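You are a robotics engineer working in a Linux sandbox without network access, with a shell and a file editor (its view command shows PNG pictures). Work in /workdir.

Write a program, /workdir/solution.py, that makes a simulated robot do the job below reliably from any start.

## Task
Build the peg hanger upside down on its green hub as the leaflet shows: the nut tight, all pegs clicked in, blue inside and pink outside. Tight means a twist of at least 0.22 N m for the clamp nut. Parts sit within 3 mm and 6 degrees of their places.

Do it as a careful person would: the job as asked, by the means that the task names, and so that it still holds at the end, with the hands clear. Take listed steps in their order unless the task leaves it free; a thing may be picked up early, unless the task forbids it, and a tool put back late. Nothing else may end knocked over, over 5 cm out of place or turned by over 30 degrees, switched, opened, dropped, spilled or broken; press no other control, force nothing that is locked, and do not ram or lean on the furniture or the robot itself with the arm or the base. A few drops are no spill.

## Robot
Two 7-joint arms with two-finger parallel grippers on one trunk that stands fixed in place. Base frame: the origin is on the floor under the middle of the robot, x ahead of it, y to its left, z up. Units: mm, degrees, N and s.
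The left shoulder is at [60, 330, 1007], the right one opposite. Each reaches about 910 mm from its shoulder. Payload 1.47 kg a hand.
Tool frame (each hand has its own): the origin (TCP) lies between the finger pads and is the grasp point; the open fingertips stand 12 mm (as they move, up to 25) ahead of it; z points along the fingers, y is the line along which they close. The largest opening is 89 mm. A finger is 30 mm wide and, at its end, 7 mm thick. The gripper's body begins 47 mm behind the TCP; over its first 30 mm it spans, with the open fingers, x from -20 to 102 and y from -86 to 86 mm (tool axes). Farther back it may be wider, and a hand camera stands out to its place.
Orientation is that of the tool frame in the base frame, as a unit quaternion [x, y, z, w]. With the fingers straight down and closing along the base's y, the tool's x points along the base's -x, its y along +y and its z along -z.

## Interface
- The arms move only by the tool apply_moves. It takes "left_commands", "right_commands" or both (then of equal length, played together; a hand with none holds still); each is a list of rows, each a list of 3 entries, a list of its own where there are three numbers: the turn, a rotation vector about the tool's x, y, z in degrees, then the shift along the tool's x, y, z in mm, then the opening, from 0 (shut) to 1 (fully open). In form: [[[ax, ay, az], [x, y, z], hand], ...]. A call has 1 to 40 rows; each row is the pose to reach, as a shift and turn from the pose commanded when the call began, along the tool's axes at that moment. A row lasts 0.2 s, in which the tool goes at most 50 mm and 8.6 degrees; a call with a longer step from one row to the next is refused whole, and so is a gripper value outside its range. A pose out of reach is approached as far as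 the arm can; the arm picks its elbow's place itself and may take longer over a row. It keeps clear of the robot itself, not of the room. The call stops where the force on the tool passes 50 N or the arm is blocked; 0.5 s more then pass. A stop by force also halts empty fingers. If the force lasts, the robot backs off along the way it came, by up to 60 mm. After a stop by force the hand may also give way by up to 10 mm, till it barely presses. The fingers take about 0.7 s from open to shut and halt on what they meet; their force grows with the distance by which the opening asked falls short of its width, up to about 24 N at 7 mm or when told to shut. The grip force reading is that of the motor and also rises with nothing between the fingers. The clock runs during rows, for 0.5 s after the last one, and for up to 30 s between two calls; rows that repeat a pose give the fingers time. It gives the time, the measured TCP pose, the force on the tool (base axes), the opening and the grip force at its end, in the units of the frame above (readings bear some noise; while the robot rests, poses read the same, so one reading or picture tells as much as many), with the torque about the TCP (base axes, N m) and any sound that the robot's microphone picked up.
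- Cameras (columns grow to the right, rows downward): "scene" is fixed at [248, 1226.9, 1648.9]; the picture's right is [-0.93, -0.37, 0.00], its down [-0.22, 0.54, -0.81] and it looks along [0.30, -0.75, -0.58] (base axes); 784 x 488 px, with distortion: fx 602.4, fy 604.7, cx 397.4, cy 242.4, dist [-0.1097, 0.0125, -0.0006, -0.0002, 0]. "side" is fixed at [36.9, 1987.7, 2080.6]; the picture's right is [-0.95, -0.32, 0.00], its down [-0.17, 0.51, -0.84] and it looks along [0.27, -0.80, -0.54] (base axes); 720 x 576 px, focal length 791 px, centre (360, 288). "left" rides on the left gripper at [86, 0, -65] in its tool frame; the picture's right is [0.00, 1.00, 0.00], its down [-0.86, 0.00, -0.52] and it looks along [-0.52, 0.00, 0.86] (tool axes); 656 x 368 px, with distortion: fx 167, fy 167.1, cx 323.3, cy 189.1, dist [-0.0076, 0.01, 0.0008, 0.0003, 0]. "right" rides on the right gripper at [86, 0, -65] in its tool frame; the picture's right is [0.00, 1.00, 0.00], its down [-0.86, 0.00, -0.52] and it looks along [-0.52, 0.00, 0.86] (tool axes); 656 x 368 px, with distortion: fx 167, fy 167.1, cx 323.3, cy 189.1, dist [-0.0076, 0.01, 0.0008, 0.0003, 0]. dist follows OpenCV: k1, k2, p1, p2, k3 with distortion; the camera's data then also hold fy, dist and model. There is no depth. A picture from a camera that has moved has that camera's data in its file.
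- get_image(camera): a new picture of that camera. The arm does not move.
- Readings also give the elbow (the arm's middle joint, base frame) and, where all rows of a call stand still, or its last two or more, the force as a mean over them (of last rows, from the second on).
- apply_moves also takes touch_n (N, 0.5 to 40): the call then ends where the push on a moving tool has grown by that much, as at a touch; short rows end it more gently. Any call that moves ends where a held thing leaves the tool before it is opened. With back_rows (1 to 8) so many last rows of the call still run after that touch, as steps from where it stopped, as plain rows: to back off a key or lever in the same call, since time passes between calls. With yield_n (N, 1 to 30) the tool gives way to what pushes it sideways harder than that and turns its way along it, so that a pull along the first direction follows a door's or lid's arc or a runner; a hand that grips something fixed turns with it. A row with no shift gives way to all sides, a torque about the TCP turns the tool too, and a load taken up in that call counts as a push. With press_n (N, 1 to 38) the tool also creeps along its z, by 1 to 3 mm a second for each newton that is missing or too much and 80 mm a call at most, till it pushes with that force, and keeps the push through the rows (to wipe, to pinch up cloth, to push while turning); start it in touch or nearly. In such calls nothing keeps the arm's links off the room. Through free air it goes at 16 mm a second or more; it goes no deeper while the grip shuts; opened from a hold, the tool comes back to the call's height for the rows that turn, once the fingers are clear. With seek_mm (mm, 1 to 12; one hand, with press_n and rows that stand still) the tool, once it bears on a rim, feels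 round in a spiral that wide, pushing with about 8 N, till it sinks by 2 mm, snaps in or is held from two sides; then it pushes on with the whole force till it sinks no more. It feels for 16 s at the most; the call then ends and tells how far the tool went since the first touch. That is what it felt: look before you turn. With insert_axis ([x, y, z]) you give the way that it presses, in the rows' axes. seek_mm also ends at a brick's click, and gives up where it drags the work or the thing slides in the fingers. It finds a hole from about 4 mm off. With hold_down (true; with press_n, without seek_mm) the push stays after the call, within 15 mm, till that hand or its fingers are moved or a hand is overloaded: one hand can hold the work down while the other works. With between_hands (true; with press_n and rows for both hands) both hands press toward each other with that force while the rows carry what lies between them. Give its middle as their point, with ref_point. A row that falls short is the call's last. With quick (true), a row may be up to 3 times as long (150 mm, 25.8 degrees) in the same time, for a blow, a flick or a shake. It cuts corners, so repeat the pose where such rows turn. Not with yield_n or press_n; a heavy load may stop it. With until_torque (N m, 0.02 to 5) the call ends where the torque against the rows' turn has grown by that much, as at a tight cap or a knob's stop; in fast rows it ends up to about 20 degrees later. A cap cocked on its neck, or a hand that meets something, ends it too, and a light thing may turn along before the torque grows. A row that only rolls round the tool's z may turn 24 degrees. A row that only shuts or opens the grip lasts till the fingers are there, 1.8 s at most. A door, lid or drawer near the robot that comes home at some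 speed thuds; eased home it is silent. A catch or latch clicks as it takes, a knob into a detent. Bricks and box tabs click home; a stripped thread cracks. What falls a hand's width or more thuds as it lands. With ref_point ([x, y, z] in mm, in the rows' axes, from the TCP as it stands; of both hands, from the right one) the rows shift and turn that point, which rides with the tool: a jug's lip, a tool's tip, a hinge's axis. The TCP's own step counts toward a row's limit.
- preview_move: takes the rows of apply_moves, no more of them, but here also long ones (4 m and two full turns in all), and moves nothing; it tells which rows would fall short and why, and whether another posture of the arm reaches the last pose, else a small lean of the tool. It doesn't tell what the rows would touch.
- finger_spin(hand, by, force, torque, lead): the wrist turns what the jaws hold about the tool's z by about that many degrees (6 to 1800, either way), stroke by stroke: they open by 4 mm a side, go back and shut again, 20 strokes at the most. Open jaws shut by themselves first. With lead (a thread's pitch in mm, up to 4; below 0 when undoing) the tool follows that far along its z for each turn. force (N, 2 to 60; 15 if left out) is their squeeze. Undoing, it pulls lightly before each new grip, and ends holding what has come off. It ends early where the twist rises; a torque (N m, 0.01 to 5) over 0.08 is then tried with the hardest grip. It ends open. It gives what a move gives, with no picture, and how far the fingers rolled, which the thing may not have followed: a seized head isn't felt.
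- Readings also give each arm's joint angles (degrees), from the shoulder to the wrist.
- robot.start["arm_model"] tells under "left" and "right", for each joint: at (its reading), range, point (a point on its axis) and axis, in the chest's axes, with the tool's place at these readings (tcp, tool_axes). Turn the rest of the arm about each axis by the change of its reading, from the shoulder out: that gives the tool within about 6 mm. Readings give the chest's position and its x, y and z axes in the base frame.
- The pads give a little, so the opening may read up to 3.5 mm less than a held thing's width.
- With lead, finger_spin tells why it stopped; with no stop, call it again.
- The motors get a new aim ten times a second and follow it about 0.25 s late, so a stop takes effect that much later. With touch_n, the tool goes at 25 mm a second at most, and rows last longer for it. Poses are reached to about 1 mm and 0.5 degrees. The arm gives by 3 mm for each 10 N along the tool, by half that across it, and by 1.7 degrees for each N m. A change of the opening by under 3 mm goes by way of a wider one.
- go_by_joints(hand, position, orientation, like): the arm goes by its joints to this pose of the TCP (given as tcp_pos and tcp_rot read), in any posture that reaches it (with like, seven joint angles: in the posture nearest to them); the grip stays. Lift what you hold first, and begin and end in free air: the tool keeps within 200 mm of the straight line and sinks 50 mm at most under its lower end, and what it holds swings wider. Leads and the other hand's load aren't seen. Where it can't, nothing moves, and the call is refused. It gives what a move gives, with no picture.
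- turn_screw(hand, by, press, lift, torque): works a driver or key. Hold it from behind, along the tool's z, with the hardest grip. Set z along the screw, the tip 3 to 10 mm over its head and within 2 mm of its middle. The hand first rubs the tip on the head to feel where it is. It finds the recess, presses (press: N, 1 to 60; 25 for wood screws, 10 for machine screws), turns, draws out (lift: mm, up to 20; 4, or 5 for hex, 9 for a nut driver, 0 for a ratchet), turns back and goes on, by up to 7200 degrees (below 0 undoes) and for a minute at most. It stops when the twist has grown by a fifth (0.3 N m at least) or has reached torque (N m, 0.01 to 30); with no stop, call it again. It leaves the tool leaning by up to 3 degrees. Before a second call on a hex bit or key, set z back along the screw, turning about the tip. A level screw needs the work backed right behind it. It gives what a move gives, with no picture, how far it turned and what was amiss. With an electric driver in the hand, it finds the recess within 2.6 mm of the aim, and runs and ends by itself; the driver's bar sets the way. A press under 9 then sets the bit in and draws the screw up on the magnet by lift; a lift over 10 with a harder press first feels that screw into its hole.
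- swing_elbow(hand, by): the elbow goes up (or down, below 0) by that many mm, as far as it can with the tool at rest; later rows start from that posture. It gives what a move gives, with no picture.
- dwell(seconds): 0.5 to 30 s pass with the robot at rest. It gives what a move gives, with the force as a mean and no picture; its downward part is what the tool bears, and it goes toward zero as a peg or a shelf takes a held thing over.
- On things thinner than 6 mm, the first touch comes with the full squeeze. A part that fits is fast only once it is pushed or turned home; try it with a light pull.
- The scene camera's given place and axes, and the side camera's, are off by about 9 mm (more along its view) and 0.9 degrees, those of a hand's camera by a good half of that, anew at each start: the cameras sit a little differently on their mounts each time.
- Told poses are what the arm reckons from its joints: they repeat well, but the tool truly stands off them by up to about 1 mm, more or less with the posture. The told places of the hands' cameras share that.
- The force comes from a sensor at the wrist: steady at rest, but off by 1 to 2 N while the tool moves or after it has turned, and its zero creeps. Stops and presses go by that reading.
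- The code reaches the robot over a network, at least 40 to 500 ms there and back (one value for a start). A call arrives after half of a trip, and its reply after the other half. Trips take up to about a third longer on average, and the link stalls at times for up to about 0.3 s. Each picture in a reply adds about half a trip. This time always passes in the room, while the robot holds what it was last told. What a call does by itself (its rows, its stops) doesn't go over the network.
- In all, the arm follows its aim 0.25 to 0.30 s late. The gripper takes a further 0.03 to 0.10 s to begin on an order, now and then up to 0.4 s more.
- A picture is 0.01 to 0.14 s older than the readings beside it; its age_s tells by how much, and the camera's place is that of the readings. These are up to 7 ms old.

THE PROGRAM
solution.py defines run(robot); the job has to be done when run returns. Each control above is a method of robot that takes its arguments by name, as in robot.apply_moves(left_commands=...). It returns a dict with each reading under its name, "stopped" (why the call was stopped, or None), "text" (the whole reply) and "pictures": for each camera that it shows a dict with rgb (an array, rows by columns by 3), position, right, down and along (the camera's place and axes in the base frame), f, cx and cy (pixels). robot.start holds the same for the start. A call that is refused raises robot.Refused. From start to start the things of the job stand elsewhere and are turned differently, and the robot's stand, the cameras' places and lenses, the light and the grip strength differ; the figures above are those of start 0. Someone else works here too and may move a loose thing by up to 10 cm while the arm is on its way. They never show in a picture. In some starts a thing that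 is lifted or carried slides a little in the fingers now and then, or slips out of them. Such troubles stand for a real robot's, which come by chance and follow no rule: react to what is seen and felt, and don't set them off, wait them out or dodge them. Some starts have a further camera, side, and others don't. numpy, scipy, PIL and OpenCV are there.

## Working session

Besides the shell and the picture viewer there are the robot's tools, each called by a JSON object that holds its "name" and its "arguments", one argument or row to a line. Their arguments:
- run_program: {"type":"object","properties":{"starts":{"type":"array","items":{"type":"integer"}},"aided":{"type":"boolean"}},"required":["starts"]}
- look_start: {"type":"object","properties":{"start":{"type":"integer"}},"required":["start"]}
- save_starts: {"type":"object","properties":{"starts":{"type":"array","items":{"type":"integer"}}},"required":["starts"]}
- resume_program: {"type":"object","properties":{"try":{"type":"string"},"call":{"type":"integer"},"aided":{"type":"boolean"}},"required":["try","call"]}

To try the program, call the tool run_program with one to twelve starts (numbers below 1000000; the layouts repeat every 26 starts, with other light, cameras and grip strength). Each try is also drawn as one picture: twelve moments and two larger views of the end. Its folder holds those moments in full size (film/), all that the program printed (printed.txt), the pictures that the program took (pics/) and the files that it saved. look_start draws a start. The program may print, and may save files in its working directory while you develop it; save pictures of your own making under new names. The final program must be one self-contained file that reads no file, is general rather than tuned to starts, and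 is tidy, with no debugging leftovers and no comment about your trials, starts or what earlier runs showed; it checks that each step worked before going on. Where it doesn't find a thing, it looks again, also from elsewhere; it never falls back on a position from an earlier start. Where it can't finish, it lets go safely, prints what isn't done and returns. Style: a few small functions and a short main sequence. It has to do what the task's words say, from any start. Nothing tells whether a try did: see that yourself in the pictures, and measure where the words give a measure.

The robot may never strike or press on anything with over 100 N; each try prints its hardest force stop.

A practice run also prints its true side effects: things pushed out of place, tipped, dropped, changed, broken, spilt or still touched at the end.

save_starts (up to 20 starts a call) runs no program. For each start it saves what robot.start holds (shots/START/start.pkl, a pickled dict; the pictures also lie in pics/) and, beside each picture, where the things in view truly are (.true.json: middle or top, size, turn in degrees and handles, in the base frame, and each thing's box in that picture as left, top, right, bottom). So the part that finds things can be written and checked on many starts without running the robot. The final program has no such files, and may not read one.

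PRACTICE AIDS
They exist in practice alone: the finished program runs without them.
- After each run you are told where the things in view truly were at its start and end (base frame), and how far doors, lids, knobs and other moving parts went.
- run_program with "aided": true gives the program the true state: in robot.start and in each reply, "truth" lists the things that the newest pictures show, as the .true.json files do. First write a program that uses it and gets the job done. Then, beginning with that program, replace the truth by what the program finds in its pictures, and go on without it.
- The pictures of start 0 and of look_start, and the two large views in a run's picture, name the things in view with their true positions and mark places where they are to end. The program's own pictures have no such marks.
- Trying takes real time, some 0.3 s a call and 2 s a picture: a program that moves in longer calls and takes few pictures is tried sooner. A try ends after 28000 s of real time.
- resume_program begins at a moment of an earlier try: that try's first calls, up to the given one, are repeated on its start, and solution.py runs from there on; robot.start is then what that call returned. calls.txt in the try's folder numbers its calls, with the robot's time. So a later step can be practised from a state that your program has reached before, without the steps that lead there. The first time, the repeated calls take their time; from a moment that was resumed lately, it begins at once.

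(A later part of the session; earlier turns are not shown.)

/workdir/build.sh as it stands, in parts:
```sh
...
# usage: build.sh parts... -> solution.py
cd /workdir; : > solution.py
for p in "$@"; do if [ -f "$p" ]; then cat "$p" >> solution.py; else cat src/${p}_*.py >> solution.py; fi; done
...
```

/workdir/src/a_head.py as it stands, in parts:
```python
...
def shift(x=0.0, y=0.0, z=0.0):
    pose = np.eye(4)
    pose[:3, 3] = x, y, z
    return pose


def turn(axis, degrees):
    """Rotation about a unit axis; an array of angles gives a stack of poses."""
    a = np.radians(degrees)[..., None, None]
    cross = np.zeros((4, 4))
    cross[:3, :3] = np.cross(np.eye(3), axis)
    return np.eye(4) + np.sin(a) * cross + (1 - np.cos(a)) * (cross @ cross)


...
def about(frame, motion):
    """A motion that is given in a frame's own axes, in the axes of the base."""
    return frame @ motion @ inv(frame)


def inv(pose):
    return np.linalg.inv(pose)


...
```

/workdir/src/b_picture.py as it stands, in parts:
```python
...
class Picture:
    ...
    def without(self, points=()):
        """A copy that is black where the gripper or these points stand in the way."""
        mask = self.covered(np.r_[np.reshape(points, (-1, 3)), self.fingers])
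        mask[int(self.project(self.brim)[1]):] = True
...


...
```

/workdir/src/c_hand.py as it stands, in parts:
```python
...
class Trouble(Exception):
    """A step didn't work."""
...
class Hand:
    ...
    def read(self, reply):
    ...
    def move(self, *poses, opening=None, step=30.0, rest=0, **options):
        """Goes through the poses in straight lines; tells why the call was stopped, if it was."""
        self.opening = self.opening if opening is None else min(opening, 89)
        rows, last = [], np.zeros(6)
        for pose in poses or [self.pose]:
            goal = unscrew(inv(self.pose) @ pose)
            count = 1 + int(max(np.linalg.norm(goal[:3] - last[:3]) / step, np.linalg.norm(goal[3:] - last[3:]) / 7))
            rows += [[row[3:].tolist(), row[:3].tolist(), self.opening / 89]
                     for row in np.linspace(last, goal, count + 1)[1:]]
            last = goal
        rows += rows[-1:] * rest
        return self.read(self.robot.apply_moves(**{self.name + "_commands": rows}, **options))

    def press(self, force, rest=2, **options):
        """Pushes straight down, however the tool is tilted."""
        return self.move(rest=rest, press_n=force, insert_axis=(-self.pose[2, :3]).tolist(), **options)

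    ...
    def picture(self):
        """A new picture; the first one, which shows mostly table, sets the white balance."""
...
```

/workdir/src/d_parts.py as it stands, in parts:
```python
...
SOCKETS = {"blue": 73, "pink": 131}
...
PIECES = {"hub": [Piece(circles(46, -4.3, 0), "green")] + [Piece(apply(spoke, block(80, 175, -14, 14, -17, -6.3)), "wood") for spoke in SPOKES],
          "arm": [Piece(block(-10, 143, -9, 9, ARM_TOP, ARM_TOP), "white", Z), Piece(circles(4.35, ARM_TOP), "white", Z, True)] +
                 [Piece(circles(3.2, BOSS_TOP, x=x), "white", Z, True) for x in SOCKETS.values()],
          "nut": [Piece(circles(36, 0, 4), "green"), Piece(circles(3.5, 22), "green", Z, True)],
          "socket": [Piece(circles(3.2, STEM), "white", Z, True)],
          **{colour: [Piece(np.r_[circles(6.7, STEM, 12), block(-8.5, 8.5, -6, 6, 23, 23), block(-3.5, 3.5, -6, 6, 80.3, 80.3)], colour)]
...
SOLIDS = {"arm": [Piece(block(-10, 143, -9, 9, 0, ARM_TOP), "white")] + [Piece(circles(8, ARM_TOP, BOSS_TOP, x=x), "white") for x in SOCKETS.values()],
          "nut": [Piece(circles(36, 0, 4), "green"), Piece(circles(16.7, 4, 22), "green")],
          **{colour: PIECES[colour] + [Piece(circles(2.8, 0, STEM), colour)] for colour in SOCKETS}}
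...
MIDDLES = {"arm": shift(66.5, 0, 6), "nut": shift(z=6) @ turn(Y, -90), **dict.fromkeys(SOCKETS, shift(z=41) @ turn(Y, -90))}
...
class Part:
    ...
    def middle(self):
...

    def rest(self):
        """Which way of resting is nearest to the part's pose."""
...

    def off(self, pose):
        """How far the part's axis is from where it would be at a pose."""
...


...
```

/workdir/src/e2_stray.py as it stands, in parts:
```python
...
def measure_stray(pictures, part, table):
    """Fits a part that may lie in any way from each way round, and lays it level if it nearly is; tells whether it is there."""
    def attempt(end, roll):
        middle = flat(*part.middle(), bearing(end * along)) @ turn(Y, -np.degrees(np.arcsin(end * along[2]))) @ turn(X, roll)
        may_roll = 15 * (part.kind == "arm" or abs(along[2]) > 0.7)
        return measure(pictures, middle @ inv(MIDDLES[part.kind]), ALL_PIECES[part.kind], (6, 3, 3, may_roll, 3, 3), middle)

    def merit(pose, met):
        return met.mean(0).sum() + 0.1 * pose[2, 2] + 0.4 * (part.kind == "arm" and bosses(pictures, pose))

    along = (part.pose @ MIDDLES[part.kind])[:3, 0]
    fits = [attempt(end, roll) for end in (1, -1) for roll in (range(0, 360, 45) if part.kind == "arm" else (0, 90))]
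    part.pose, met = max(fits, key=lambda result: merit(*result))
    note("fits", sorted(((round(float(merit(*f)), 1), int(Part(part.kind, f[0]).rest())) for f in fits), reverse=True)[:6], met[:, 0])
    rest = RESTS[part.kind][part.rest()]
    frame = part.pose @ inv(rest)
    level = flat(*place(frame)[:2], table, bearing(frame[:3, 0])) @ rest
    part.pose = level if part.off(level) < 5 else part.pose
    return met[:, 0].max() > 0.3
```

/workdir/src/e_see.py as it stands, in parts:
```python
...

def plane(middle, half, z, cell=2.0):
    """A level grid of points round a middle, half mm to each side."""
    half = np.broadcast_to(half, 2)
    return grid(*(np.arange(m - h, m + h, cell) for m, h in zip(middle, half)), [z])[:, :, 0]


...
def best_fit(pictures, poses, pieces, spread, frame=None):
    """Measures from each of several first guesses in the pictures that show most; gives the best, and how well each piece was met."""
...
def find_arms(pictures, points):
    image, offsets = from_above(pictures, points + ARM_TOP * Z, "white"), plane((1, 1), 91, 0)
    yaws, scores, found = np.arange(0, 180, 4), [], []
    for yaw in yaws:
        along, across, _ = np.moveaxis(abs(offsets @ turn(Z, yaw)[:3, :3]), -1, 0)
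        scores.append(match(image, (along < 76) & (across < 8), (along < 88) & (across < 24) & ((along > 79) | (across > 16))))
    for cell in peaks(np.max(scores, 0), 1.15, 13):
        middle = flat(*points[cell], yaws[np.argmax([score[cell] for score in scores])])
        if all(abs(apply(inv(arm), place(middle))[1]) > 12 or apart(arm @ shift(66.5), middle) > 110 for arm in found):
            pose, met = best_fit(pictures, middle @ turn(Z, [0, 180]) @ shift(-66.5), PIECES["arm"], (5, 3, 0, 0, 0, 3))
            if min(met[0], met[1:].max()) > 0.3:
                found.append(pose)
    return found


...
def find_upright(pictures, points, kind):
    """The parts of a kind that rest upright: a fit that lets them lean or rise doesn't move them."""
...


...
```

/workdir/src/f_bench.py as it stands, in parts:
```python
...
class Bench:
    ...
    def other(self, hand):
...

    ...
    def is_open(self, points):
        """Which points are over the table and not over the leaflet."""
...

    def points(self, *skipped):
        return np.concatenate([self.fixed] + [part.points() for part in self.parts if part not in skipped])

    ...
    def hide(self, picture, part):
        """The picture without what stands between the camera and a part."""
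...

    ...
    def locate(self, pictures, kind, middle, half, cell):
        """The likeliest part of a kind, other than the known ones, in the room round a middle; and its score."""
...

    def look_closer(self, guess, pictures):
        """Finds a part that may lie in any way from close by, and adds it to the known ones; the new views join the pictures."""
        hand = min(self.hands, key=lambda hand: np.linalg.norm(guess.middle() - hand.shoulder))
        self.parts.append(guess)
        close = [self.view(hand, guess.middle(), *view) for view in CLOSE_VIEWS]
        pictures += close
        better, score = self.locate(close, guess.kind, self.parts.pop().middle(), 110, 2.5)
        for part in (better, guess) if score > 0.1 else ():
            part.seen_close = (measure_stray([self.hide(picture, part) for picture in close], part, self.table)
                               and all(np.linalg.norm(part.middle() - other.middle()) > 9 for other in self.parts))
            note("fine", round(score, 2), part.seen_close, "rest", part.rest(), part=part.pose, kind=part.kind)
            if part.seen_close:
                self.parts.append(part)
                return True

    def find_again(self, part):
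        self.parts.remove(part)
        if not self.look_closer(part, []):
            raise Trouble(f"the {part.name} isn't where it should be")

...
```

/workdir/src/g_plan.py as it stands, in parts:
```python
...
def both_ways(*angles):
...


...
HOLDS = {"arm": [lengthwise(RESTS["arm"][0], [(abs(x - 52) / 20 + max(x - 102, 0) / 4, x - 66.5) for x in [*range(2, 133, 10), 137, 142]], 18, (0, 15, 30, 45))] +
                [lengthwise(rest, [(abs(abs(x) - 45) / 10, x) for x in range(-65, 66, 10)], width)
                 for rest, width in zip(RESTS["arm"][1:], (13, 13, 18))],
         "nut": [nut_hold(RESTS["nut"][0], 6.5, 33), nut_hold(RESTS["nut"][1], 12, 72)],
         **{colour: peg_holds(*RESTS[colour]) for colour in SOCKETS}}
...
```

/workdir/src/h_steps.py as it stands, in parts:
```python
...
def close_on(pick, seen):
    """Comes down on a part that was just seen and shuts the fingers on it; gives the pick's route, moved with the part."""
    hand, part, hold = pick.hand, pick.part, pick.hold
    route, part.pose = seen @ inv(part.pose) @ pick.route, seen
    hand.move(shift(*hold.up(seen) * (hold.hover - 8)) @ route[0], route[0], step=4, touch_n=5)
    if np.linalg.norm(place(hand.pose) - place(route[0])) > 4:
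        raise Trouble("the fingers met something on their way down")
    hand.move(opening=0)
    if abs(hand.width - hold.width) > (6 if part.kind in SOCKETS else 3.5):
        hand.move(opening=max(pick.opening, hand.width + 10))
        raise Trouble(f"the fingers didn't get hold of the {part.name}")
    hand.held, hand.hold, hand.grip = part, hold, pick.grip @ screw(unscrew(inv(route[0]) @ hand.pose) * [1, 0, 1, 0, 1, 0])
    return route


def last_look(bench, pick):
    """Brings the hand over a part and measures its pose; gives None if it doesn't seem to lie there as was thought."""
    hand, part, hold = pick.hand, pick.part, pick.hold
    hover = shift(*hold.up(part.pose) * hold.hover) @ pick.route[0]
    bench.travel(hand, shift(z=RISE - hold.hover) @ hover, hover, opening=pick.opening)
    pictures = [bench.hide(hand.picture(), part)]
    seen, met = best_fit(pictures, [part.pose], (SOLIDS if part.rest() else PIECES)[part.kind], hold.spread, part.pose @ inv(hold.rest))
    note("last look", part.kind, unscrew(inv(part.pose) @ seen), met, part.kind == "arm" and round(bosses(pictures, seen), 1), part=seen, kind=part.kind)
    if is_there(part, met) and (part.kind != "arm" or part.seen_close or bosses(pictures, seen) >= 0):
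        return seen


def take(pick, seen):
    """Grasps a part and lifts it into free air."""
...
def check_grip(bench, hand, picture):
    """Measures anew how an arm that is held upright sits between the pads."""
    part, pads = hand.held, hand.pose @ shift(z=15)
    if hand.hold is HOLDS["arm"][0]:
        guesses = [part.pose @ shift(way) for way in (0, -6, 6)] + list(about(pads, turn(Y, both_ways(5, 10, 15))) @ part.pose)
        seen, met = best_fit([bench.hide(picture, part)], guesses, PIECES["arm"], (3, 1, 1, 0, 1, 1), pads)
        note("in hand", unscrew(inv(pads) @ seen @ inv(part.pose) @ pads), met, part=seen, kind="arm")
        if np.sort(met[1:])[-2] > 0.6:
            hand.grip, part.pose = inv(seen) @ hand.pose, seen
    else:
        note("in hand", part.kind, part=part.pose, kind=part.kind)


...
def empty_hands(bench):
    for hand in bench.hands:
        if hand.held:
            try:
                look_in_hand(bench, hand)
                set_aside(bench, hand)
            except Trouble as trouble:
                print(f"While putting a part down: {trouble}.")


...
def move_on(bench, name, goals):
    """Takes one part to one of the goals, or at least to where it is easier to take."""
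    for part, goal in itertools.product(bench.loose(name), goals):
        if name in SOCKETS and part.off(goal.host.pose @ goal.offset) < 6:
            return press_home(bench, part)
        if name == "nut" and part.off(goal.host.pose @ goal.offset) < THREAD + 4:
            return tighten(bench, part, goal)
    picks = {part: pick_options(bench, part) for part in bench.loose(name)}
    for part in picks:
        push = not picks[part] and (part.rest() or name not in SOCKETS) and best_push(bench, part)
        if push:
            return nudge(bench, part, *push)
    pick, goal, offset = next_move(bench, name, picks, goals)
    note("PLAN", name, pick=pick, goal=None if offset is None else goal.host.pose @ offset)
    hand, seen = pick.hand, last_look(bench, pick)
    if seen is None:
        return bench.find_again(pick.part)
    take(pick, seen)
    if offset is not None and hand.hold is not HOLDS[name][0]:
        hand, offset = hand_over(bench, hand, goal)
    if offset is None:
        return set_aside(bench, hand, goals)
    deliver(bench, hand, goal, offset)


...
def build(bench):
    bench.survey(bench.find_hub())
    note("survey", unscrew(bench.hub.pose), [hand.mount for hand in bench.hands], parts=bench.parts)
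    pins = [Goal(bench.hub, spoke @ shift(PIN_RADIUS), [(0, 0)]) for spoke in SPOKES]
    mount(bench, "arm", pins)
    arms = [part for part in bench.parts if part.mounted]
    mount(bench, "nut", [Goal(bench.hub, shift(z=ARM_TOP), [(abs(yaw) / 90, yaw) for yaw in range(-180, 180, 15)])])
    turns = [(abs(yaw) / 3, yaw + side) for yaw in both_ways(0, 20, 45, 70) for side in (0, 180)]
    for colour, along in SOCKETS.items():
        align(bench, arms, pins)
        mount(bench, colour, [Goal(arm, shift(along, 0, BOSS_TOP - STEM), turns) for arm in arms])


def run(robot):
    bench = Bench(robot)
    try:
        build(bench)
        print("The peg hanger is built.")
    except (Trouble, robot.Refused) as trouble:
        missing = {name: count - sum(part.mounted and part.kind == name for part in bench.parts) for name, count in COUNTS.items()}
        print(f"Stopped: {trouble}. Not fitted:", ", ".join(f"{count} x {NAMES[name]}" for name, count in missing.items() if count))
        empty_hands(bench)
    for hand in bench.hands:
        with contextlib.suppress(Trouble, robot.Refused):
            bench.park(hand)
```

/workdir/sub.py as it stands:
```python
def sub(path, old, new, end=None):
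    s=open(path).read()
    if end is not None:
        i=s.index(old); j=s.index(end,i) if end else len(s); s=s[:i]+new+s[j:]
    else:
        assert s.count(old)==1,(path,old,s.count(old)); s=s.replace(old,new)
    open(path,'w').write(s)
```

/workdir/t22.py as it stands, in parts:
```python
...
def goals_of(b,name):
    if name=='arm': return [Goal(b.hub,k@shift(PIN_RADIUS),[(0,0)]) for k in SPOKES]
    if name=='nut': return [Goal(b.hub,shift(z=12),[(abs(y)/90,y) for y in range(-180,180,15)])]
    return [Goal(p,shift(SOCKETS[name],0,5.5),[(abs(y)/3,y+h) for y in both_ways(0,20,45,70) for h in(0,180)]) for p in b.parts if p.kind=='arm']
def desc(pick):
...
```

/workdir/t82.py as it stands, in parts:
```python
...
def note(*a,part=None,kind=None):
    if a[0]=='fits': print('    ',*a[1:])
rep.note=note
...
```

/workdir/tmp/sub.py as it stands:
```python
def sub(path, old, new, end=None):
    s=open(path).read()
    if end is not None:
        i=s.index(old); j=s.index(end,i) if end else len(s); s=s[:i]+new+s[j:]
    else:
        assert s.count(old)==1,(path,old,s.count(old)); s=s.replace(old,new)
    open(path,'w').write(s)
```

```bash
cd /workdir; export OMP_NUM_THREADS=1; cat > tmp/ed.py <<'E'
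import sys; sys.path.insert(0,'/workdir')
from sub import sub
H,E,F,D='src/h_steps.py','src/e_see.py','src/f_bench.py','src/d_parts.py'
sub(E,'''def plane(middle''','''# First guesses along an arm, since a fit doesn't find holes that are far off.
SLIDES = np.array([shift(way) for way in (0, -6, 6, -12, 12)])


def plane(middle''')
sub(E,'''            pose, met = best_fit(pictures, middle @ turn(Z, [0, 180]) @ shift(-66.5), PIECES["arm"], (5, 3, 0, 0, 0, 3))
''','''            guesses = np.concatenate([middle @ turn(Z, end) @ shift(-66.5) @ SLIDES for end in (0, 180)])
            pose, met = best_fit(pictures, guesses, PIECES["arm"], (5, 3, 0, 0, 0, 3))
''')
sub(H,'''    seen, met = best_fit(pictures, [part.pose], (SOLIDS if part.rest() else PIECES)[part.kind], hold.spread, part.pose @ inv(hold.rest))
''','''    guesses = part.pose @ SLIDES[:None if hold is HOLDS["arm"][0] else 1]
    seen, met = best_fit(pictures, guesses, (SOLIDS if part.rest() else PIECES)[part.kind], hold.spread, part.pose @ inv(hold.rest))
''')
sub(H,'''guesses = [part.pose @ shift(way) for way in (0, -6, 6)] + list(about(pads, turn(Y, both_ways(5, 10, 15))) @ part.pose)''',
      '''guesses = np.r_[part.pose @ SLIDES, about(pads, turn(Y, both_ways(5, 10, 15))) @ part.pose]''')
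sub(H,'(6 if part.kind in SOCKETS else 3.5)','(6 if part.kind in SOCKETS and part.rest() else 3.5)')
sub(H,'''        return bench.find_again(pick.part)
    take(pick, seen)
''','''        return bench.find_again(pick.part)
    if pick.part.off(seen) > 6:
        pick.part.pose = seen
        return
    take(pick, seen)
''')
sub(H,'turns = [(abs(yaw) / 3, yaw + side)','turns = [(3 * abs(yaw), yaw + side)')
S='src/e2_stray.py'
sub(S,'''tells whether it is there."""''','''gives 0 if it isn't there, else how well it fits."""''')
sub(S,'''    part.pose, met = max(fits, key=lambda result: merit(*result))
''','''    part.pose, met = best = max(fits, key=lambda result: merit(*result))
''')
sub(S,'''    return met[:, 0].max() > 0.3
''','''    return max(merit(*best), 0.1) * (met[:, 0].max() > 0.3)
''')
sub(F,'''        better, score = self.locate(close, guess.kind''','''        better, score = self.locate(close, guess.kind, self.parts.pop().middle(), 110, 2.5)
        upright = find_upright([picture.without(self.fixed) for picture in close], plane(guess.middle()[:2], 200, self.table), guess.kind)
        tried = [part for part in upright if self.is_new(part)] + [better, guess] * int(score > 0.1)
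        merits = [measure_stray([self.hide(picture, part) for picture in close], part, self.table) * self.is_new(part) for part in tried]
        note("merits", round(score, 2), np.array(merits), [part.middle().round() for part in tried])
        if any(merits):
            self.parts.append(tried[np.argmax(merits)])
            self.parts[-1].seen_close = True
            note("fine", round(score, 2), True, "rest", self.parts[-1].rest(), part=self.parts[-1].pose, kind=guess.kind)
        return any(merits)

''',end='    def find_again(')
sub(F,'''    def points(self, *skipped):''','''    def is_new(self, part):
        return self.is_open(part.middle()) and all(np.linalg.norm(part.middle() - other.middle()) > 9 for other in self.parts)

    def points(self, *skipped):''')
E
python tmp/ed.py; sed -i "s/if a\[0\]=='fits': print('    ',\*a\[1:\])/if a[0]=='merits': print('    ',*a[1:])/" t82.py; sed -i 's/(abs(y)\/3,y+h)/(3*abs(y),y+h)/' t22.py
(python t82.py 035 034 > tmp/p1.txt 2>&1 & python t82.py 033 032 > tmp/p2.txt 2>&1; wait) & sleep 570; cat tmp/p1.txt tmp/p2.txt | cut -c1-200
```

```text
     0.65 [0.93 0.96] [array([ 458., -205.,  743.]), array([ 458., -205.,  743.])]
035_start109 90 blue True 3 [ 458.5 -205.1  742.9]  2s | was  0.65 True rest 3 
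     0.54 [0.69 0.  ] [array([ 494., -176.,  769.]), array([ 482., -180.,  773.])]
035_start109 121 pink True 0 [ 494.3 -176.1  768.8]  3s | was  0.54 True rest 0 
     0.51 [1.1  0.67] [array([ 496., -176.,  767.]), array([ 495., -176.,  767.])]
035_start109 151 pink True 0 [ 495.8 -176.4  767.2]  2s | was  0.51 True rest 0 
     0.69 [3.7  3.71 0.  ] [array([678.,  79., 726.]), array([678.,  79., 726.]), array([754.,  98., 726.])]
035_start114 33 arm True 0 [677.9  79.3 726.2]  27s | was  0.69 True rest 0 
     0.71 [3.51 3.64 2.43] [array([736., 113., 726.]), array([734., 113., 726.]), array([737., 126., 726.])]
035_start116 36 arm True 0 [733.8 113.5 726.4]  26s | was  0.71 True rest 0 
     0.76 [4.44 4.76] [array([580.,   4., 807.]), array([580.,   4., 807.])]
035_start116 75 arm True 0 [579.9   3.6 807.1]  20s | was  0.76 True rest 0 
     0.67 [4.44 1.79 0.  ] [array([551., 353., 726.]), array([551., 353., 732.]), array([621., 299., 729.])]
035_start118 36 arm True 0 [551.3 352.7 726.2]  32s | was  0.67 True rest 3 
     0.66 [3.66 3.61 1.24] [array([491., 129., 726.]), array([491., 129., 726.]), array([467.,  60., 728.])]
035_start119 30 arm True 0 [490.5 128.6 726.3]  32s | was  0.66 True rest 0 
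     0.77 [1.4 1.4 0. ] [array([ 769., -160.,  727.]), array([ 769., -160.,  727.]), array([752., -64., 727.])]
035_start123 45 nut True 0 [ 769.  -160.1  727.1]  5s | was  0.77 True rest 0 
     0.72 [4.31 0.   4.34 0.  ] [array([641., 172., 726.]), array([471.,  62., 724.]), array([641., 172., 726.]), array([658., 117., 726.])]
035_start129 27 arm True 0 [640.9 171.6 726.3]  37s | was  0.72 True rest 0 
     0.61 [4.2 4.2 0. ] [array([663., 257., 727.]), array([663., 257., 727.]), array([634., 176., 730.])]
034_start58 33 arm True 0 [662.9 257.  726.9] ERR [0.9 0.  0.9] yaw 0 tilt 0 22s | was  0.61 True rest 0 ERR [0.9 0.  0.9] yaw 0.2 tilt 0
     0.49 [0.   1.59] [array([485., -39., 826.]), array([484., -30., 818.])]
034_start58 95 nut True 0 [484.1 -29.6 818.3] ERR [0.7 0.1 0.1] yaw 124 tilt 17 3s | was  0.49 True rest 0 ERR [0.7 0.1 0.1] yaw 124.1 tilt 17
     0.57 [0.   1.49] [array([525.,   5., 810.]), array([530.,  16., 818.])]
034_start60 105 nut True 0 [530.2  16.  817.8] ERR [-0.2  0.7  0.6] yaw -69 tilt 16 3s | was  0.57 True rest 0 ERR [-0.2  0.7  0.6] yaw -69.1 tilt 16
     0.7 [2.72 2.93 0.74] [array([721., 115., 727.]), array([726., 115., 727.]), array([725., 143., 730.])]
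034_start64 42 arm True 0 [725.6 114.8 727. ] ERR [-0.4 -0.2  1. ] yaw 1 tilt 0 28s | was  0.7 True rest 0 ERR [-0.4 -0.2  1. ] yaw 0.6 tilt 0
     0.74 [4.28 4.29 0.  ] [array([715., 412., 727.]), array([715., 412., 727.]), array([679., 347., 730.])]
034_start64 54 arm True 0 [714.6 411.7 727. ] ERR [ 0.6 -0.3  1. ] yaw -0 tilt 0 22s | was  0.74 True rest 0 ERR [ 0.6 -0.3  1. ] yaw -0.4 tilt 0
     0.67 [2.78 2.78] [array([537., 162., 729.]), array([537., 162., 729.])]
034_start69 54 arm True 1 [537.1 162.2 729.4] ERR [-0.7 -0.9  0.4] yaw 0 tilt 90 20s | was  0.67 True rest 1 ERR [-0.7 -0.9  0.4] yaw 0.3 tilt 90
     0.66 [2.78 2.65] [array([537., 161., 729.]), array([537., 161., 729.])]
034_start69 69 arm True 1 [537.3 161.1 729.4] ERR [-0.5  0.   0.4] yaw -0 tilt 90 19s | was  0.66 True rest 1 ERR [-0.5  0.   0.4] yaw -0.0 tilt 90
     0.84 [1.86 1.88] [array([779., -73., 736.]), array([779., -73., 736.])]
034_start69 115 nut True 1 [779.  -72.6 736.4] ERR [1.  0.4 0.4] yaw -88 tilt 180 4s | was  0.84 True rest 1 ERR [1.  0.4 0.4] yaw -157.2 tilt 180
     0.54 [0.   1.42] [array([530., -40., 815.]), array([533., -32., 818.])]
034_start80 69 nut True 0 [532.7 -31.6 817.7] ERR [-0.8  0.1 -0.5] yaw -48 tilt 17 3s | was  0.54 True rest 0 ERR [-0.8  0.1 -0.5] yaw -47.8 tilt 17
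     0.85 [1.64 1.64] [array([ 677., -185.,  735.]), array([ 677., -185.,  735.])]
034_start80 99 nut True 1 [ 676.7 -185.   734.7] ERR [-1.3  1.  -1.3] yaw 159 tilt 180 3s | was  0.85 True rest 1 ERR [-1.3  1.  -1.3] yaw 159.0 tilt 180
     0.61 [0.82 0.87] [array([ 479., -284.,  767.]), array([ 479., -284.,  767.])]
034_start80 104 pink True 0 [ 479.4 -283.6  766.7] ERR [-0.6  1.4 -1. ] yaw -1 tilt 0 3s | was  0.61 True rest 0 ERR [-1.   1.2 -1. ] yaw 0.9 tilt 0
     0.84 [1.65 1.64] [array([ 538., -139.,  737.]), array([ 538., -139.,  737.])]
034_start81 69 nut True 1 [ 537.8 -138.5  736.6] ERR [-0.2 -0.5  0.6] yaw -111 tilt 180 3s | was  0.84 True rest 1 ERR [-0.2 -0.5  0.6] yaw -111.0 tilt 180
     0.73 [3.84 3.83 3.84] [array([655., 212., 728.]), array([655., 212., 728.]), array([655., 212., 728.])]
034_start83 45 arm True 3 [655.2 211.8 728.4] ERR [-0.8 -0.2  0.4] yaw -0 tilt 180 26s | was  0.73 True rest 3 ERR [-0.8 -0.2  0.4] yaw -0.1 tilt 180
     0.79 [0.84 0.85] [array([555., 210., 736.]), array([555., 210., 736.])]
034_start83 139 nut True 1 [554.9 210.1 736.4] ERR [-1.1  0.1  0.4] yaw -9 tilt 180 3s | was  0.79 True rest 1 ERR [-1.1  0.1  0.4] yaw -91.7 tilt 180
     0.78 [0.74 0.75] [array([555., 210., 736.]), array([555., 210., 736.])]
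034_start83 168 nut True 1 [555.  210.2 736.4] ERR [-1.   0.2  0.4] yaw -39 tilt 180 3s | was  0.78 True rest 1 ERR [-1.   0.2  0.4] yaw -44.4 tilt 180
     0.79 [0.83 0.83] [array([555., 210., 736.]), array([555., 210., 736.])]
034_start83 197 nut True 1 [554.9 210.1 736.4] ERR [-1.1  0.1  0.4] yaw 6 tilt 180 3s | was  0.79 True rest 1 ERR [-1.1  0.1  0.4] yaw 6.1 tilt 180
     0.79 [0.75 0.74] [array([555., 210., 736.]), array([555., 210., 736.])]
034_start83 226 nut True 1 [555.  210.2 736.4] ERR [-1.   0.2  0.4] yaw -36 tilt 180 3s | was  0.79 True rest 1 ERR [-1.   0.2  0.4] yaw -36.5 tilt 180
     0.78 [0.76 0.75] [array([555., 210., 736.]), array([555., 210., 736.])]
034_start83 255 nut True 1 [555.2 210.  736.4] ERR [-0.8 -0.   0.4] yaw 110 tilt 180 3s | was  0.78 True rest 1 ERR [-0.8 -0.   0.4] yaw 110.1 tilt 180
     0.78 [0.75 0.74] [array([555., 210., 736.]), array([555., 210., 736.])]
034_start83 284 nut True 1 [555.2 210.2 736.4] ERR [-0.8  0.2  0.4] yaw -124 tilt 180 3s | was  0.78 True rest 1 ERR [-0.8  0.2  0.4] yaw -123.7 tilt 180
     0.79 [0.82 0.82] [array([555., 210., 736.]), array([555., 210., 736.])]
034_start83 313 nut True 1 [555.1 210.2 736.4] ERR [-0.9  0.2  0.4] yaw -14 tilt 180 3s | was  0.79 True rest 1 ERR [-1.   0.2  0.4] yaw -126.8 tilt 180
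     0.72 [2.24 2.24] [array([594., 169., 729.]), array([594., 169., 729.])]
034_start85 60 arm True 2 [593.9 169.3 728.8] ERR [-1.  -1.  -0.2] yaw 0 tilt 90 21s | was  0.72 True rest 2 ERR [-1.  -1.  -0.2] yaw 0.3 tilt 90
     0.85 [1.7  1.71] [array([694., 175., 736.]), array([694., 175., 736.])]
034_start85 109 nut True 1 [694.1 174.9 735.8] ERR [-0.9 -1.1 -0.2] yaw -35 tilt 180 4s | was  0.85 True rest 1 ERR [-0.9 -1.1 -0.2] yaw 12.8 tilt 180
     0.73 [0.91 0.91] [array([ 439., -180.,  727.]), array([ 439., -180.,  727.])]
033_start55 123 pink True 3 [ 438.7 -179.5  727.1] ERR [-0.7  0.3  0.1] yaw -179 tilt 91 3s | was  0.73 True rest 3 [-0.9, -0.8, -0.5] ERR [-0.7  0.3  0.1] yaw -178.8 tilt 91
     0.67 [0.64 0.67] [array([520., -63., 727.]), array([520., -63., 727.])]
033_start55 153 pink True 1 [520.5 -62.6 727.1] ERR [-1.8  0.6  0.2] yaw -0 tilt 94 3s | was  0.67 True rest 1 [-0.7, -0.6, -0.4] ERR [-1.9  0.6  0.2] yaw 0.0 tilt 94
src/e2_stray.py:33: RuntimeWarning: invalid value encountered in arcsin
  middle = flat(*part.middle(), bearing(end * along)) @ turn(Y, -np.degrees(np.arcsin(end * along[2]))) @ turn(X, roll)
Traceback (most recent call last):
  File "/workdir/t82.py", line 19, in <module>
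    b.view=lambda *a: next(it); h.shoulder=np.zeros(3); b.hands=[h]; t0=time.time(); ok=b.look_closer(guess,[]); q=b.parts[-1]; e=''
                                                                                        ~~~~~~~~~~~~~^^^^^^^^^^
  File "src/f_bench.py", line 140, in look_closer
    merits = [measure_stray([self.hide(picture, part) for picture in close], part, self.table) * self.is_new(part) for part in tried]
              ~~~~~~~~~~~~~^^^^^^^^^^^^^^^^^^^^^^^^^^^^^^^^^^^^^^^^^^^^^^^^^^^^^^^^^^^^^^^^^^^
  File "src/e2_stray.py", line 41, in measure_stray
    fits = [attempt(end, roll) for end in (1, -1) for roll in (range(0, 360, 45) if part.kind == "arm" else (0, 90))]
            ~~~~~~~^^^^^^^^^^^
  File "src/e2_stray.py", line 35, in attempt
    return measure(pictures, middle @ inv(MIDDLES[part.kind]), ALL_PIECES[part.kind], (6, 3, 3, may_roll, 3, 3), middle)
  File "src/e_see.py", line 82, in measure
    numbers, met = fit(lambda numbers: ((picture, moved(numbers), piece) for picture in pictures for piece in pieces),
                   ~~~^^^^^^^^^^^^^^^^^^^^^^^^^^^^^^^^^^^^^^^^^^^^^^^^^^^^^^^^^^^^^^^^^^^^^^^^^^^^^^^^^^^^^^^^^^^^^^^^
  File "src/b_picture.py", line 150, in fit
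    found = [find_edges(*outline, reach) for outline in model(spread * units)]
             ~~~~~~~~~~^^^^^^^^^^^^^^^^^
  File "src/b_picture.py", line 117, in find_edges
    count = int(np.clip(run[-1] / 3, 16, 90))
ValueError: cannot convert float NaN to integer
```

```bash
cd /workdir; export OMP_NUM_THREADS=1; cat > tmp/ed.py <<'E'
import sys; sys.path.insert(0,'/workdir')
from sub import sub
H,S,C='src/h_steps.py','src/e2_stray.py','src/c_hand.py'
sub(S,'turn(Y, -np.degrees(np.arcsin(end * along[2])))','turn(Y, -end * slope)')
sub(S,'''    along = (part.pose @ MIDDLES[part.kind])[:3, 0]
''','''    along = (part.pose @ MIDDLES[part.kind])[:3, 0]
    slope = np.degrees(np.arctan2(along[2], np.hypot(*along[:2])))
''')
sub(C,'''        return self.read(self.robot.apply_moves(**{self.name + "_commands": rows}, **options))
''','''        try:
            return self.read(self.robot.apply_moves(**{self.name + "_commands": rows}, **options))
        except self.robot.Refused as refusal:
            raise Trouble(f"a move was refused ({refusal})") from refusal
''')
sub(H,'except (Trouble, robot.Refused) as trouble:','except Trouble as trouble:')
sub(H,'contextlib.suppress(Trouble, robot.Refused)','contextlib.suppress(Trouble)')
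E
python tmp/ed.py; grep -n "arcsin\|arccos\|sqrt\|/ .*\.sum()\|np.log" src/*.py | cut -c1-200; (python t82.py 033_start6 032 > tmp/p1.txt 2>&1 & python t82.py 033_start5 033_start7 > tmp/p2.txt 2>&1; wait) & sleep 480; grep -hv "^     " tmp/p1.txt tmp/p2.txt | sed 's/True//g; s/  */ /g' | cut -c1-170; pgrep -f t82
```

```text
src/b_picture.py:83:    red, green, blue = np.moveaxis(np.log(rgb + 6), -1, 0)
src/e2_stray.py:20:    middles = screw(np.c_[random.choice(points.reshape(-1, 3), 8000, p=weights / weights.sum()), random.normal(0, 180, (8000, 3))])
src/e_see.py:32:    return cv2.filter2D(image, -1, inside / inside.sum() - around / around.sum(), borderType=cv2.BORDER_CONSTANT)
src/e_see.py:91:    near = sorted(pictures, key=lambda picture: -((picture.sample(inside).max(-1) > 1) / picture.distance(inside)).sum())[:4]
src/e_see.py:108:            light = np.log(rgb.mean((1, 2)))
033_start60 102 arm 2 [535.2 319.8 729.1] ERR [-0.5 0.1 0.1] yaw 0 tilt 90 23s | was 0.71 rest 2 [-2.4, -2.4, -1.7] ERR [-0.6 0.1 0.1] yaw 0.3 tilt 90
033_start64 26 arm 0 [773.6 63.8 726.8] ERR [-0.4 -1.2 0.8] yaw -0 tilt 0 21s | was 0.61 rest 0 [-3.0, -2.8, -1.3] ERR [-0.4 -1.2 0.8] yaw -0.5 tilt 0
033_start64 161 blue 1 [ 693.2 -124.8 727.8] ERR [0.5 0.2 0.8] yaw 0 tilt 94 3s | was 0.77 rest 1 [-1.0, -0.7, -0.5] ERR [0.5 0.3 0.8] yaw 0.2 tilt 94
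033_start64 166 blue 1 [ 696.7 -127.4 727.8] ERR [1.1 0.3 0.8] yaw -0 tilt 94 3s | was 0.78 rest 1 [-1.0, -0.8, -0.5] ERR [1.1 0.3 0.8] yaw -0.3 tilt 94
033_start64 204 blue 3 [462.1 214.2 727.8] ERR [ 0.5 -0.2 0.8] yaw -180 tilt 91 2s | was 0.75 rest 3 [-1.2, -1.0, -0.5] ERR [ 0.5 -0.2 0.8] yaw -179.6 tilt 91
033_start64 236 blue 3 [441.4 163.8 727.8] ERR [ 4.9 -4.7 1.8] yaw 180 tilt 90 2s | was 0.42 rest 3 [-0.7, -0.6, -0.4] ERR [ 4.9 -4.7 1.8] yaw 179.9 tilt 90
033_start64 270 blue 1 [596.8 451.8 727.8] ERR [ 0.4 -0.8 0.8] yaw -0 tilt 94 2s | was 0.75 rest 1 [-1.3, -1.1, -0.7] ERR [ 0.4 -0.8 0.8] yaw -0.2 tilt 94
033_start64 302 blue 3 [834.4 133.6 727.8] ERR [-0.5 -0.7 0.8] yaw -0 tilt 91 2s | was 0.75 rest 3 [-1.3, -1.1, -0.6] ERR [-0.5 -0.7 0.8] yaw -0.3 tilt 91
033_start64 368 blue 3 [547.7 451.2 727.8] ERR [ 0.2 -0.3 0.8] yaw -180 tilt 91 2s | was 0.75 rest 3 [-1.3, -1.2, -0.5] ERR [ 0.2 -0.3 0.8] yaw -179.8 tilt 91
033_start65 60 arm 1 [588.3 280.5 728.9] ERR [ 2.2 1. -0.1] yaw -0 tilt 90 20s | was 0.71 rest 1 [-1.5, -1.4, -1.3] ERR [-0. -0.1 -0.1] yaw -0.4 tilt 90
033_start65 153 pink 0 [ 713.4 -141.6 768.1] ERR [ 0.6 -1.5 -0.5] yaw -173 tilt 20 2s | was 0.56 rest 0 [-0.8, -0.7, -0.5] ERR [ 0.6 -1.5 -0.6] yaw -172.2 tilt 20
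033_start68 120 blue 3 [ 640.4 -173.8 727.4] ERR [-1.8 0.6 0.4] yaw -180 tilt 91 3s | was 0.78 rest 3 [-0.6, -0.5, -0.4] ERR [-1.8 0.6 0.4] yaw -179.7 tilt 91
032_start0 54 arm 1 [633.5 307. 729.1] ERR [-1.8 1.9 0.1] yaw -0 tilt 90 23s | was 0.67 rest 1 [-2.3, -1.9, -1.2] ERR [-1.1 -0.3 0.1] yaw -0.5 tilt 90
032_start0 59 pink 0 [ 723.5 -184.3 768.1] ERR [-0.5 0.7 0.4] yaw -177 tilt 0 2s | was 0.65 rest 0 [-0.9, -0.8, -0.6] ERR [-0.5 0.1 0.4] yaw 19.7 tilt 0
032_start1 112 pink 0 [ 723.2 -234.6 768.1] ERR [-0.8 0.4 0.4] yaw -179 tilt 0 2s | was 0.66 rest 0 [-0.8, -0.7, -0.5] ERR [-0.6 0.4 0.4] yaw -178.6 tilt 0
032_start1 117 pink 3 [ 692.2 -254.9 742.6] ERR [-0.1 -0.5 -0.4] yaw 0 tilt 91 3s | was 0.49 False rest 0 [-0.1, -0.1, -0.1] ERR [ 3.5 -4.3 18.8] yaw -131.6 tilt 91
032_start1 122 pink 3 [ 691.9 -255.2 743.2] ERR [-0.4 -0.8 0.2] yaw 1 tilt 91 3s | was 0.47 False rest 0 [-0.2, -0.2, -0.1] ERR [ 4.8 -4. 21.6] yaw -57.3 tilt 91
032_start1 127 pink 3 [ 692.1 -254.7 743.1] ERR [-0.1 -0.4 0.1] yaw 0 tilt 91 3s | was 0.46 False rest 0 [-0.1, -0.1, -0.1] ERR [ 4.7 -3.5 18.4] yaw -152.0 tilt 91
032_start1 162 pink 3 [ 691.9 -254.9 742.9] ERR [-0.3 -0.5 -0.1] yaw 0 tilt 91 2s | was 0.57 rest 3 [-1.0, -0.9, -0.5] ERR [-0.3 -0.5 -0.1] yaw 0.5 tilt 91
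032_start12 42 arm 0 [679.3 347.4 726.1] ERR [0.3 0.4 0.1] yaw -0 tilt 0 29s | was 0.8 rest 0 [-4.4, -4.0, -4.0] ERR [0.5 0.6 0.1] yaw -0.0 tilt 0
032_start12 47 pink 0 [ 722.9 -234.8 768.1] ERR [-1.1 0.2 0.4] yaw 4 tilt 0 2s | was 0.61 rest 0 [-0.9, -0.7, -0.5] ERR [-1.1 0.2 0.4] yaw 4.4 tilt 0
032_start16 42 blue 0 [ 532.2 -235. 768.4] ERR [ 0.2 -0. 0.7] yaw -179 tilt 0 3s | was 0.69 rest 0 [-1.0, -0.8, -0.6] ERR [0.2 0. 0.7] yaw 2.9 tilt 0
032_start16 47 pink 0 [ 724. -234.1 768.4] ERR [-0. 0.9 0.7] yaw 9 tilt 0 2s | was 0.57 rest 0 [-0.8, -0.8, -0.6] ERR [0.1 0.5 0.7] yaw 13.7 tilt 0
032_start20 42 pink 0 [ 774.3 -184.2 768.7] ERR [0.3 0.8 1. ] yaw 3 tilt 0 3s | was 0.62 rest 0 [-0.9, -0.8, -0.7] ERR [0.3 0.6 1. ] yaw 8.6 tilt 0
032_start23 107 pink 3 [ 615.1 -173.8 726.7] ERR [-0.5 -0.2 -0.3] yaw 1 tilt 91 3s | was 0.7 rest 3 [-1.1, -1.0, -0.5] ERR [-0.5 -0.2 -0.3] yaw 0.5 tilt 91
032_start23 112 pink 0 [ 723.5 -233.7 767.7] ERR [-0.5 1.3 0. ] yaw -179 tilt 0 2s | was 0.64 rest 0 [-0.9, -0.8, -0.6] ERR [-1.1 1.1 0. ] yaw 9.7 tilt 0
032_start23 146 pink 0 [ 723. -234.3 767.7] ERR [-1. 0.7 0. ] yaw 5 tilt 0 2s | was 0.64 rest 0 [-0.9, -0.8, -0.6] ERR [-1. 0.6 0. ] yaw 7.4 tilt 0
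032_start23 179 pink 3 [476. -50.2 726.7] ERR [-0.3 -0.2 -0.3] yaw 0 tilt 91 2s | was 0.58 rest 3 [-0.9, -0.8, -0.5] ERR [-0.4 -0.2 -0.3] yaw 0.1 tilt 91
Traceback (most recent call last):
 File "/workdir/t82.py", line 15, in <module>
 r=Run(f.split('/')[1])
 File "/workdir/rep.py", line 11, in __init__
 s.dir='runs/'+name; s.P=pickle.load(open(s.dir+'/pics.pkl','rb')); s.F=pickle.load(open(s.dir+'/fixed.pkl','rb'))
FileNotFoundError: [Errno 2] No such file or directory: 'runs/032_start3/pics.pkl'
033_start55 123 pink 3 [ 438.7 -179.5 727.1] ERR [-0.7 0.3 0.1] yaw -179 tilt 91 3s | was 0.73 rest 3 [-0.9, -0.8, -0.5] ERR [-0.7 0.3 0.1] yaw -178.8 tilt 91
033_start55 153 pink 1 [520.5 -62.6 727.1] ERR [-1.8 0.6 0.2] yaw -0 tilt 94 3s | was 0.67 rest 1 [-0.7, -0.6, -0.4] ERR [-1.9 0.6 0.2] yaw 0.0 tilt 94
033_start56 87 blue 3 [ 587.5 -154.2 727.4] ERR [0.1 0.2 0.4] yaw 0 tilt 91 3s | was 0.74 rest 3 [-1.3, -1.1, -0.6] ERR [0.1 0.2 0.4] yaw 0.3 tilt 91
033_start56 117 blue 3 [ 590. -122.1 727.4] ERR [-0.4 1.4 0.4] yaw -180 tilt 91 2s | was 0.74 rest 3 [-1.0, -0.9, -0.5] ERR [-0.5 1.3 0.4] yaw -179.5 tilt 91
033_start56 151 blue 3 [ 657.6 -255.1 740.1] ERR [-0.7 1.3 1.4] yaw 178 tilt 109 2s | was 0.59 rest 3 [-0.6, -0.5, -0.3] ERR [-0.7 1.3 1.3] yaw 178.1 tilt 109
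033_start56 156 pink 0 [ 684.7 -283.1 769.7] ERR [-0.5 -0.1 1. ] yaw 1 tilt 14 3s | was 0.6 rest 0 [-0.9, -0.6, -0.5] ERR [-0.5 -0.1 1. ] yaw 0.4 tilt 14
033_start56 161 pink 0 [ 579.3 -284.5 768.4] ERR [-0.7 0.5 0.7] yaw 4 tilt 0 3s | was 0.64 rest 0 [-0.8, -0.7, -0.6] ERR [-0.7 0.5 0.7] yaw 3.7 tilt 0
033_start58 189 nut 1 [456.3 265.2 736.9] ERR [ 0.3 -0.8 0.9] yaw 121 tilt 180 3s | was 0.84 rest 0 [-1.1, -1.1, -0.9] ERR [ 0.3 -0.6 18.7] yaw 17.8 tilt 180
033_start73 81 arm 1 [436.1 205. 729.7] ERR [-1. 0.6 0.7] yaw -0 tilt 90 31s | was 0.69 rest 1 [-2.4, -2.3, -1.7] ERR [-0.9 0.6 0.7] yaw -0.2 tilt 90
033_start73 86 pink 0 [ 380.1 -235.3 768.7] ERR [ 0.1 -0.3 1. ] yaw 2 tilt 0 3s | was 0.6 rest 0 [-0.9, -0.6, -0.5] ERR [ 0.3 -0.3 1. ] yaw -179.1 tilt 0
033_start75 89 nut 0 [633.9 81.4 819.1] ERR [-0.5 0.8 0.9] yaw 128 tilt 16 3s | was 0.51 False rest 0 [-0.2, -0.2, -0.2] ERR [-11.1 13.6 2.7] yaw 36.9 tilt 16
033_start75 94 nut 0 [633.9 81.4 819. ] ERR [-0.4 0.7 0.8] yaw 36 tilt 16 3s | was 0.5 False rest 0 [-0.3, -0.3, -0.1] ERR [-10.5 14.5 2.7] yaw 37.4 tilt 16
033_start75 99 nut 0 [633.8 81.5 819. ] ERR [-0.6 0.8 0.9] yaw 124 tilt 16 3s | was 0.5 False rest 0 [-0.3, -0.2, -0.2] ERR [-11.3 14. 2.4] yaw 37.8 tilt 16
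033_start75 128 nut 0 [633.8 81.4 819. ] ERR [-0.6 0.8 0.8] yaw 128 tilt 16 3s | was 0.5 False rest 0 [-0.3, -0.3, -0.1] ERR [-10.2 14.5 2.4] yaw 124.2 tilt 16
033_start75 133 nut 0 [633.9 81.5 819. ] ERR [-0.5 0.8 0.8] yaw 34 tilt 16 3s | was 0.5 False rest 0 [-0.3, -0.3, -0.2] ERR [-8.9 15.2 2.3] yaw 36.1 tilt 16
033_start75 138 nut 0 [633.9 81.4 819. ] ERR [-0.4 0.7 0.8] yaw 118 tilt 16 3s | was 0.5 False rest 0 [-0.2, -0.2, -0.1] ERR [-10.8 14. 3.2] yaw 37.2 tilt 16
033_start75 167 nut 0 [633.8 81.5 819. ] ERR [-0.6 0.8 0.8] yaw 36 tilt 16 3s | was 0.5 False rest 0 [-0.3, -0.2, -0.1] ERR [-8.9 15.6 2.2] yaw 127.0 tilt 16
033_start75 172 nut 0 [633.8 81.5 819. ] ERR [-0.5 0.8 0.8] yaw 30 tilt 16 4s | was 0.51 False rest 0 [-0.2, -0.2, -0.1] ERR [-11.8 13.3 2.5] yaw 40.2 tilt 16
033_start75 177 nut 0 [633.9 81.4 819. ] ERR [-0.5 0.8 0.8] yaw 41 tilt 16 3s | was 0.5 False rest 0 [-0.3, -0.2, -0.1] ERR [-11.9 13.7 3. ] yaw 124.8 tilt 16
033_start75 206 nut 0 [633.8 81.5 819.2] ERR [-0.6 0.8 1. ] yaw 123 tilt 16 3s | was 0.51 False rest 0 [-0.2, -0.2, -0.2] ERR [-10.5 14.3 2.3] yaw 36.7 tilt 16
033_start75 211 nut 0 [633.8 81.3 819. ] ERR [-0.5 0.7 0.8] yaw 122 tilt 16 3s | was 0.49 False rest 0 [-0.3, -0.3, -0.1] ERR [-10.5 14.3 2.4] yaw 124.8 tilt 16
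033_start75 216 nut 0 [633.8 81.5 819.1] ERR [-0.6 0.8 0.9] yaw 33 tilt 16 3s | was 0.51 False rest 0 [-0.3, -0.3, -0.2] ERR [-9.9 14.8 1.9] yaw 35.6 tilt 16
033_start75 245 nut 0 [633.8 81.5 819.1] ERR [-0.5 0.9 0.9] yaw 128 tilt 16 3s | was 0.51 False rest 0 [-0.3, -0.3, -0.2] ERR [-10.3 14.4 2.5] yaw 124.6 tilt 16
033_start75 250 nut 0 [633.9 81.5 819. ] ERR [-0.5 0.8 0.9] yaw 35 tilt 16 3s | was 0.5 False rest 0 [-0.3, -0.3, -0.2] ERR [-9.5 14.6 2.2] yaw 36.7 tilt 16
033_start75 255 nut 0 [633.9 81.5 819. ] ERR [-0.5 0.8 0.8] yaw 124 tilt 16 3s | was 0.5 False rest 0 [-0.2, -0.2, -0.2] ERR [-9.2 14.7 1.9] yaw 123.3 tilt 16
033_start75 284 nut 0 [633.8 81.4 818.8] ERR [-0.5 0.8 0.6] yaw 125 tilt 16 3s | was 0.49 False rest 0 [-0.3, -0.2, -0.1] ERR [-10.1 14.5 2. ] yaw 37.4 tilt 16
033_start75 289 nut 0 [633.9 81.4 819. ] ERR [-0.5 0.7 0.8] yaw 30 tilt 16 3s | was 0.5 False rest 0 [-0.3, -0.2, -0.2] ERR [-11.9 13.3 2.8] yaw 38.1 tilt 16
033_start75 294 nut 0 [634.1 81.4 819.2] ERR [-0.3 0.8 1. ] yaw 34 tilt 16 3s | was 0.5 False rest 0 [-0.3, -0.3, -0.1] ERR [-10.7 14.3 2.4] yaw 36.9 tilt 16
033_start75 323 nut 0 [633.9 81.4 819.1] ERR [-0.5 0.7 0.9] yaw 31 tilt 16 3s | was 0.5 False rest 0 [-0.3, -0.3, -0.1] ERR [-11. 13.7 2.3] yaw 37.7 tilt 16
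033_start75 328 nut 0 [633.7 81.4 818.9] ERR [-0.7 0.8 0.7] yaw 122 tilt 16 3s | was 0.49 False rest 0 [-0.2, -0.2, -0.1] ERR [-11.6 13.9 2.4] yaw 125.1 tilt 16
033_start75 333 nut 0 [633.8 81.4 819.1] ERR [-0.5 0.7 0.9] yaw 33 tilt 16 3s | was 0.5 False rest 0 [-0.3, -0.2, -0.1] ERR [-10.4 14.2 1.8] yaw 125.1 tilt 16
033_start77 125 blue 3 [ 525.6 -141.9 727.2] ERR [-0.9 -0.5 0.2] yaw -0 tilt 91 2s | was 0.71 rest 3 [-1.1, -1.0, -0.5] ERR [-0.9 -0.6 0.2] yaw -0.1 tilt 91
```

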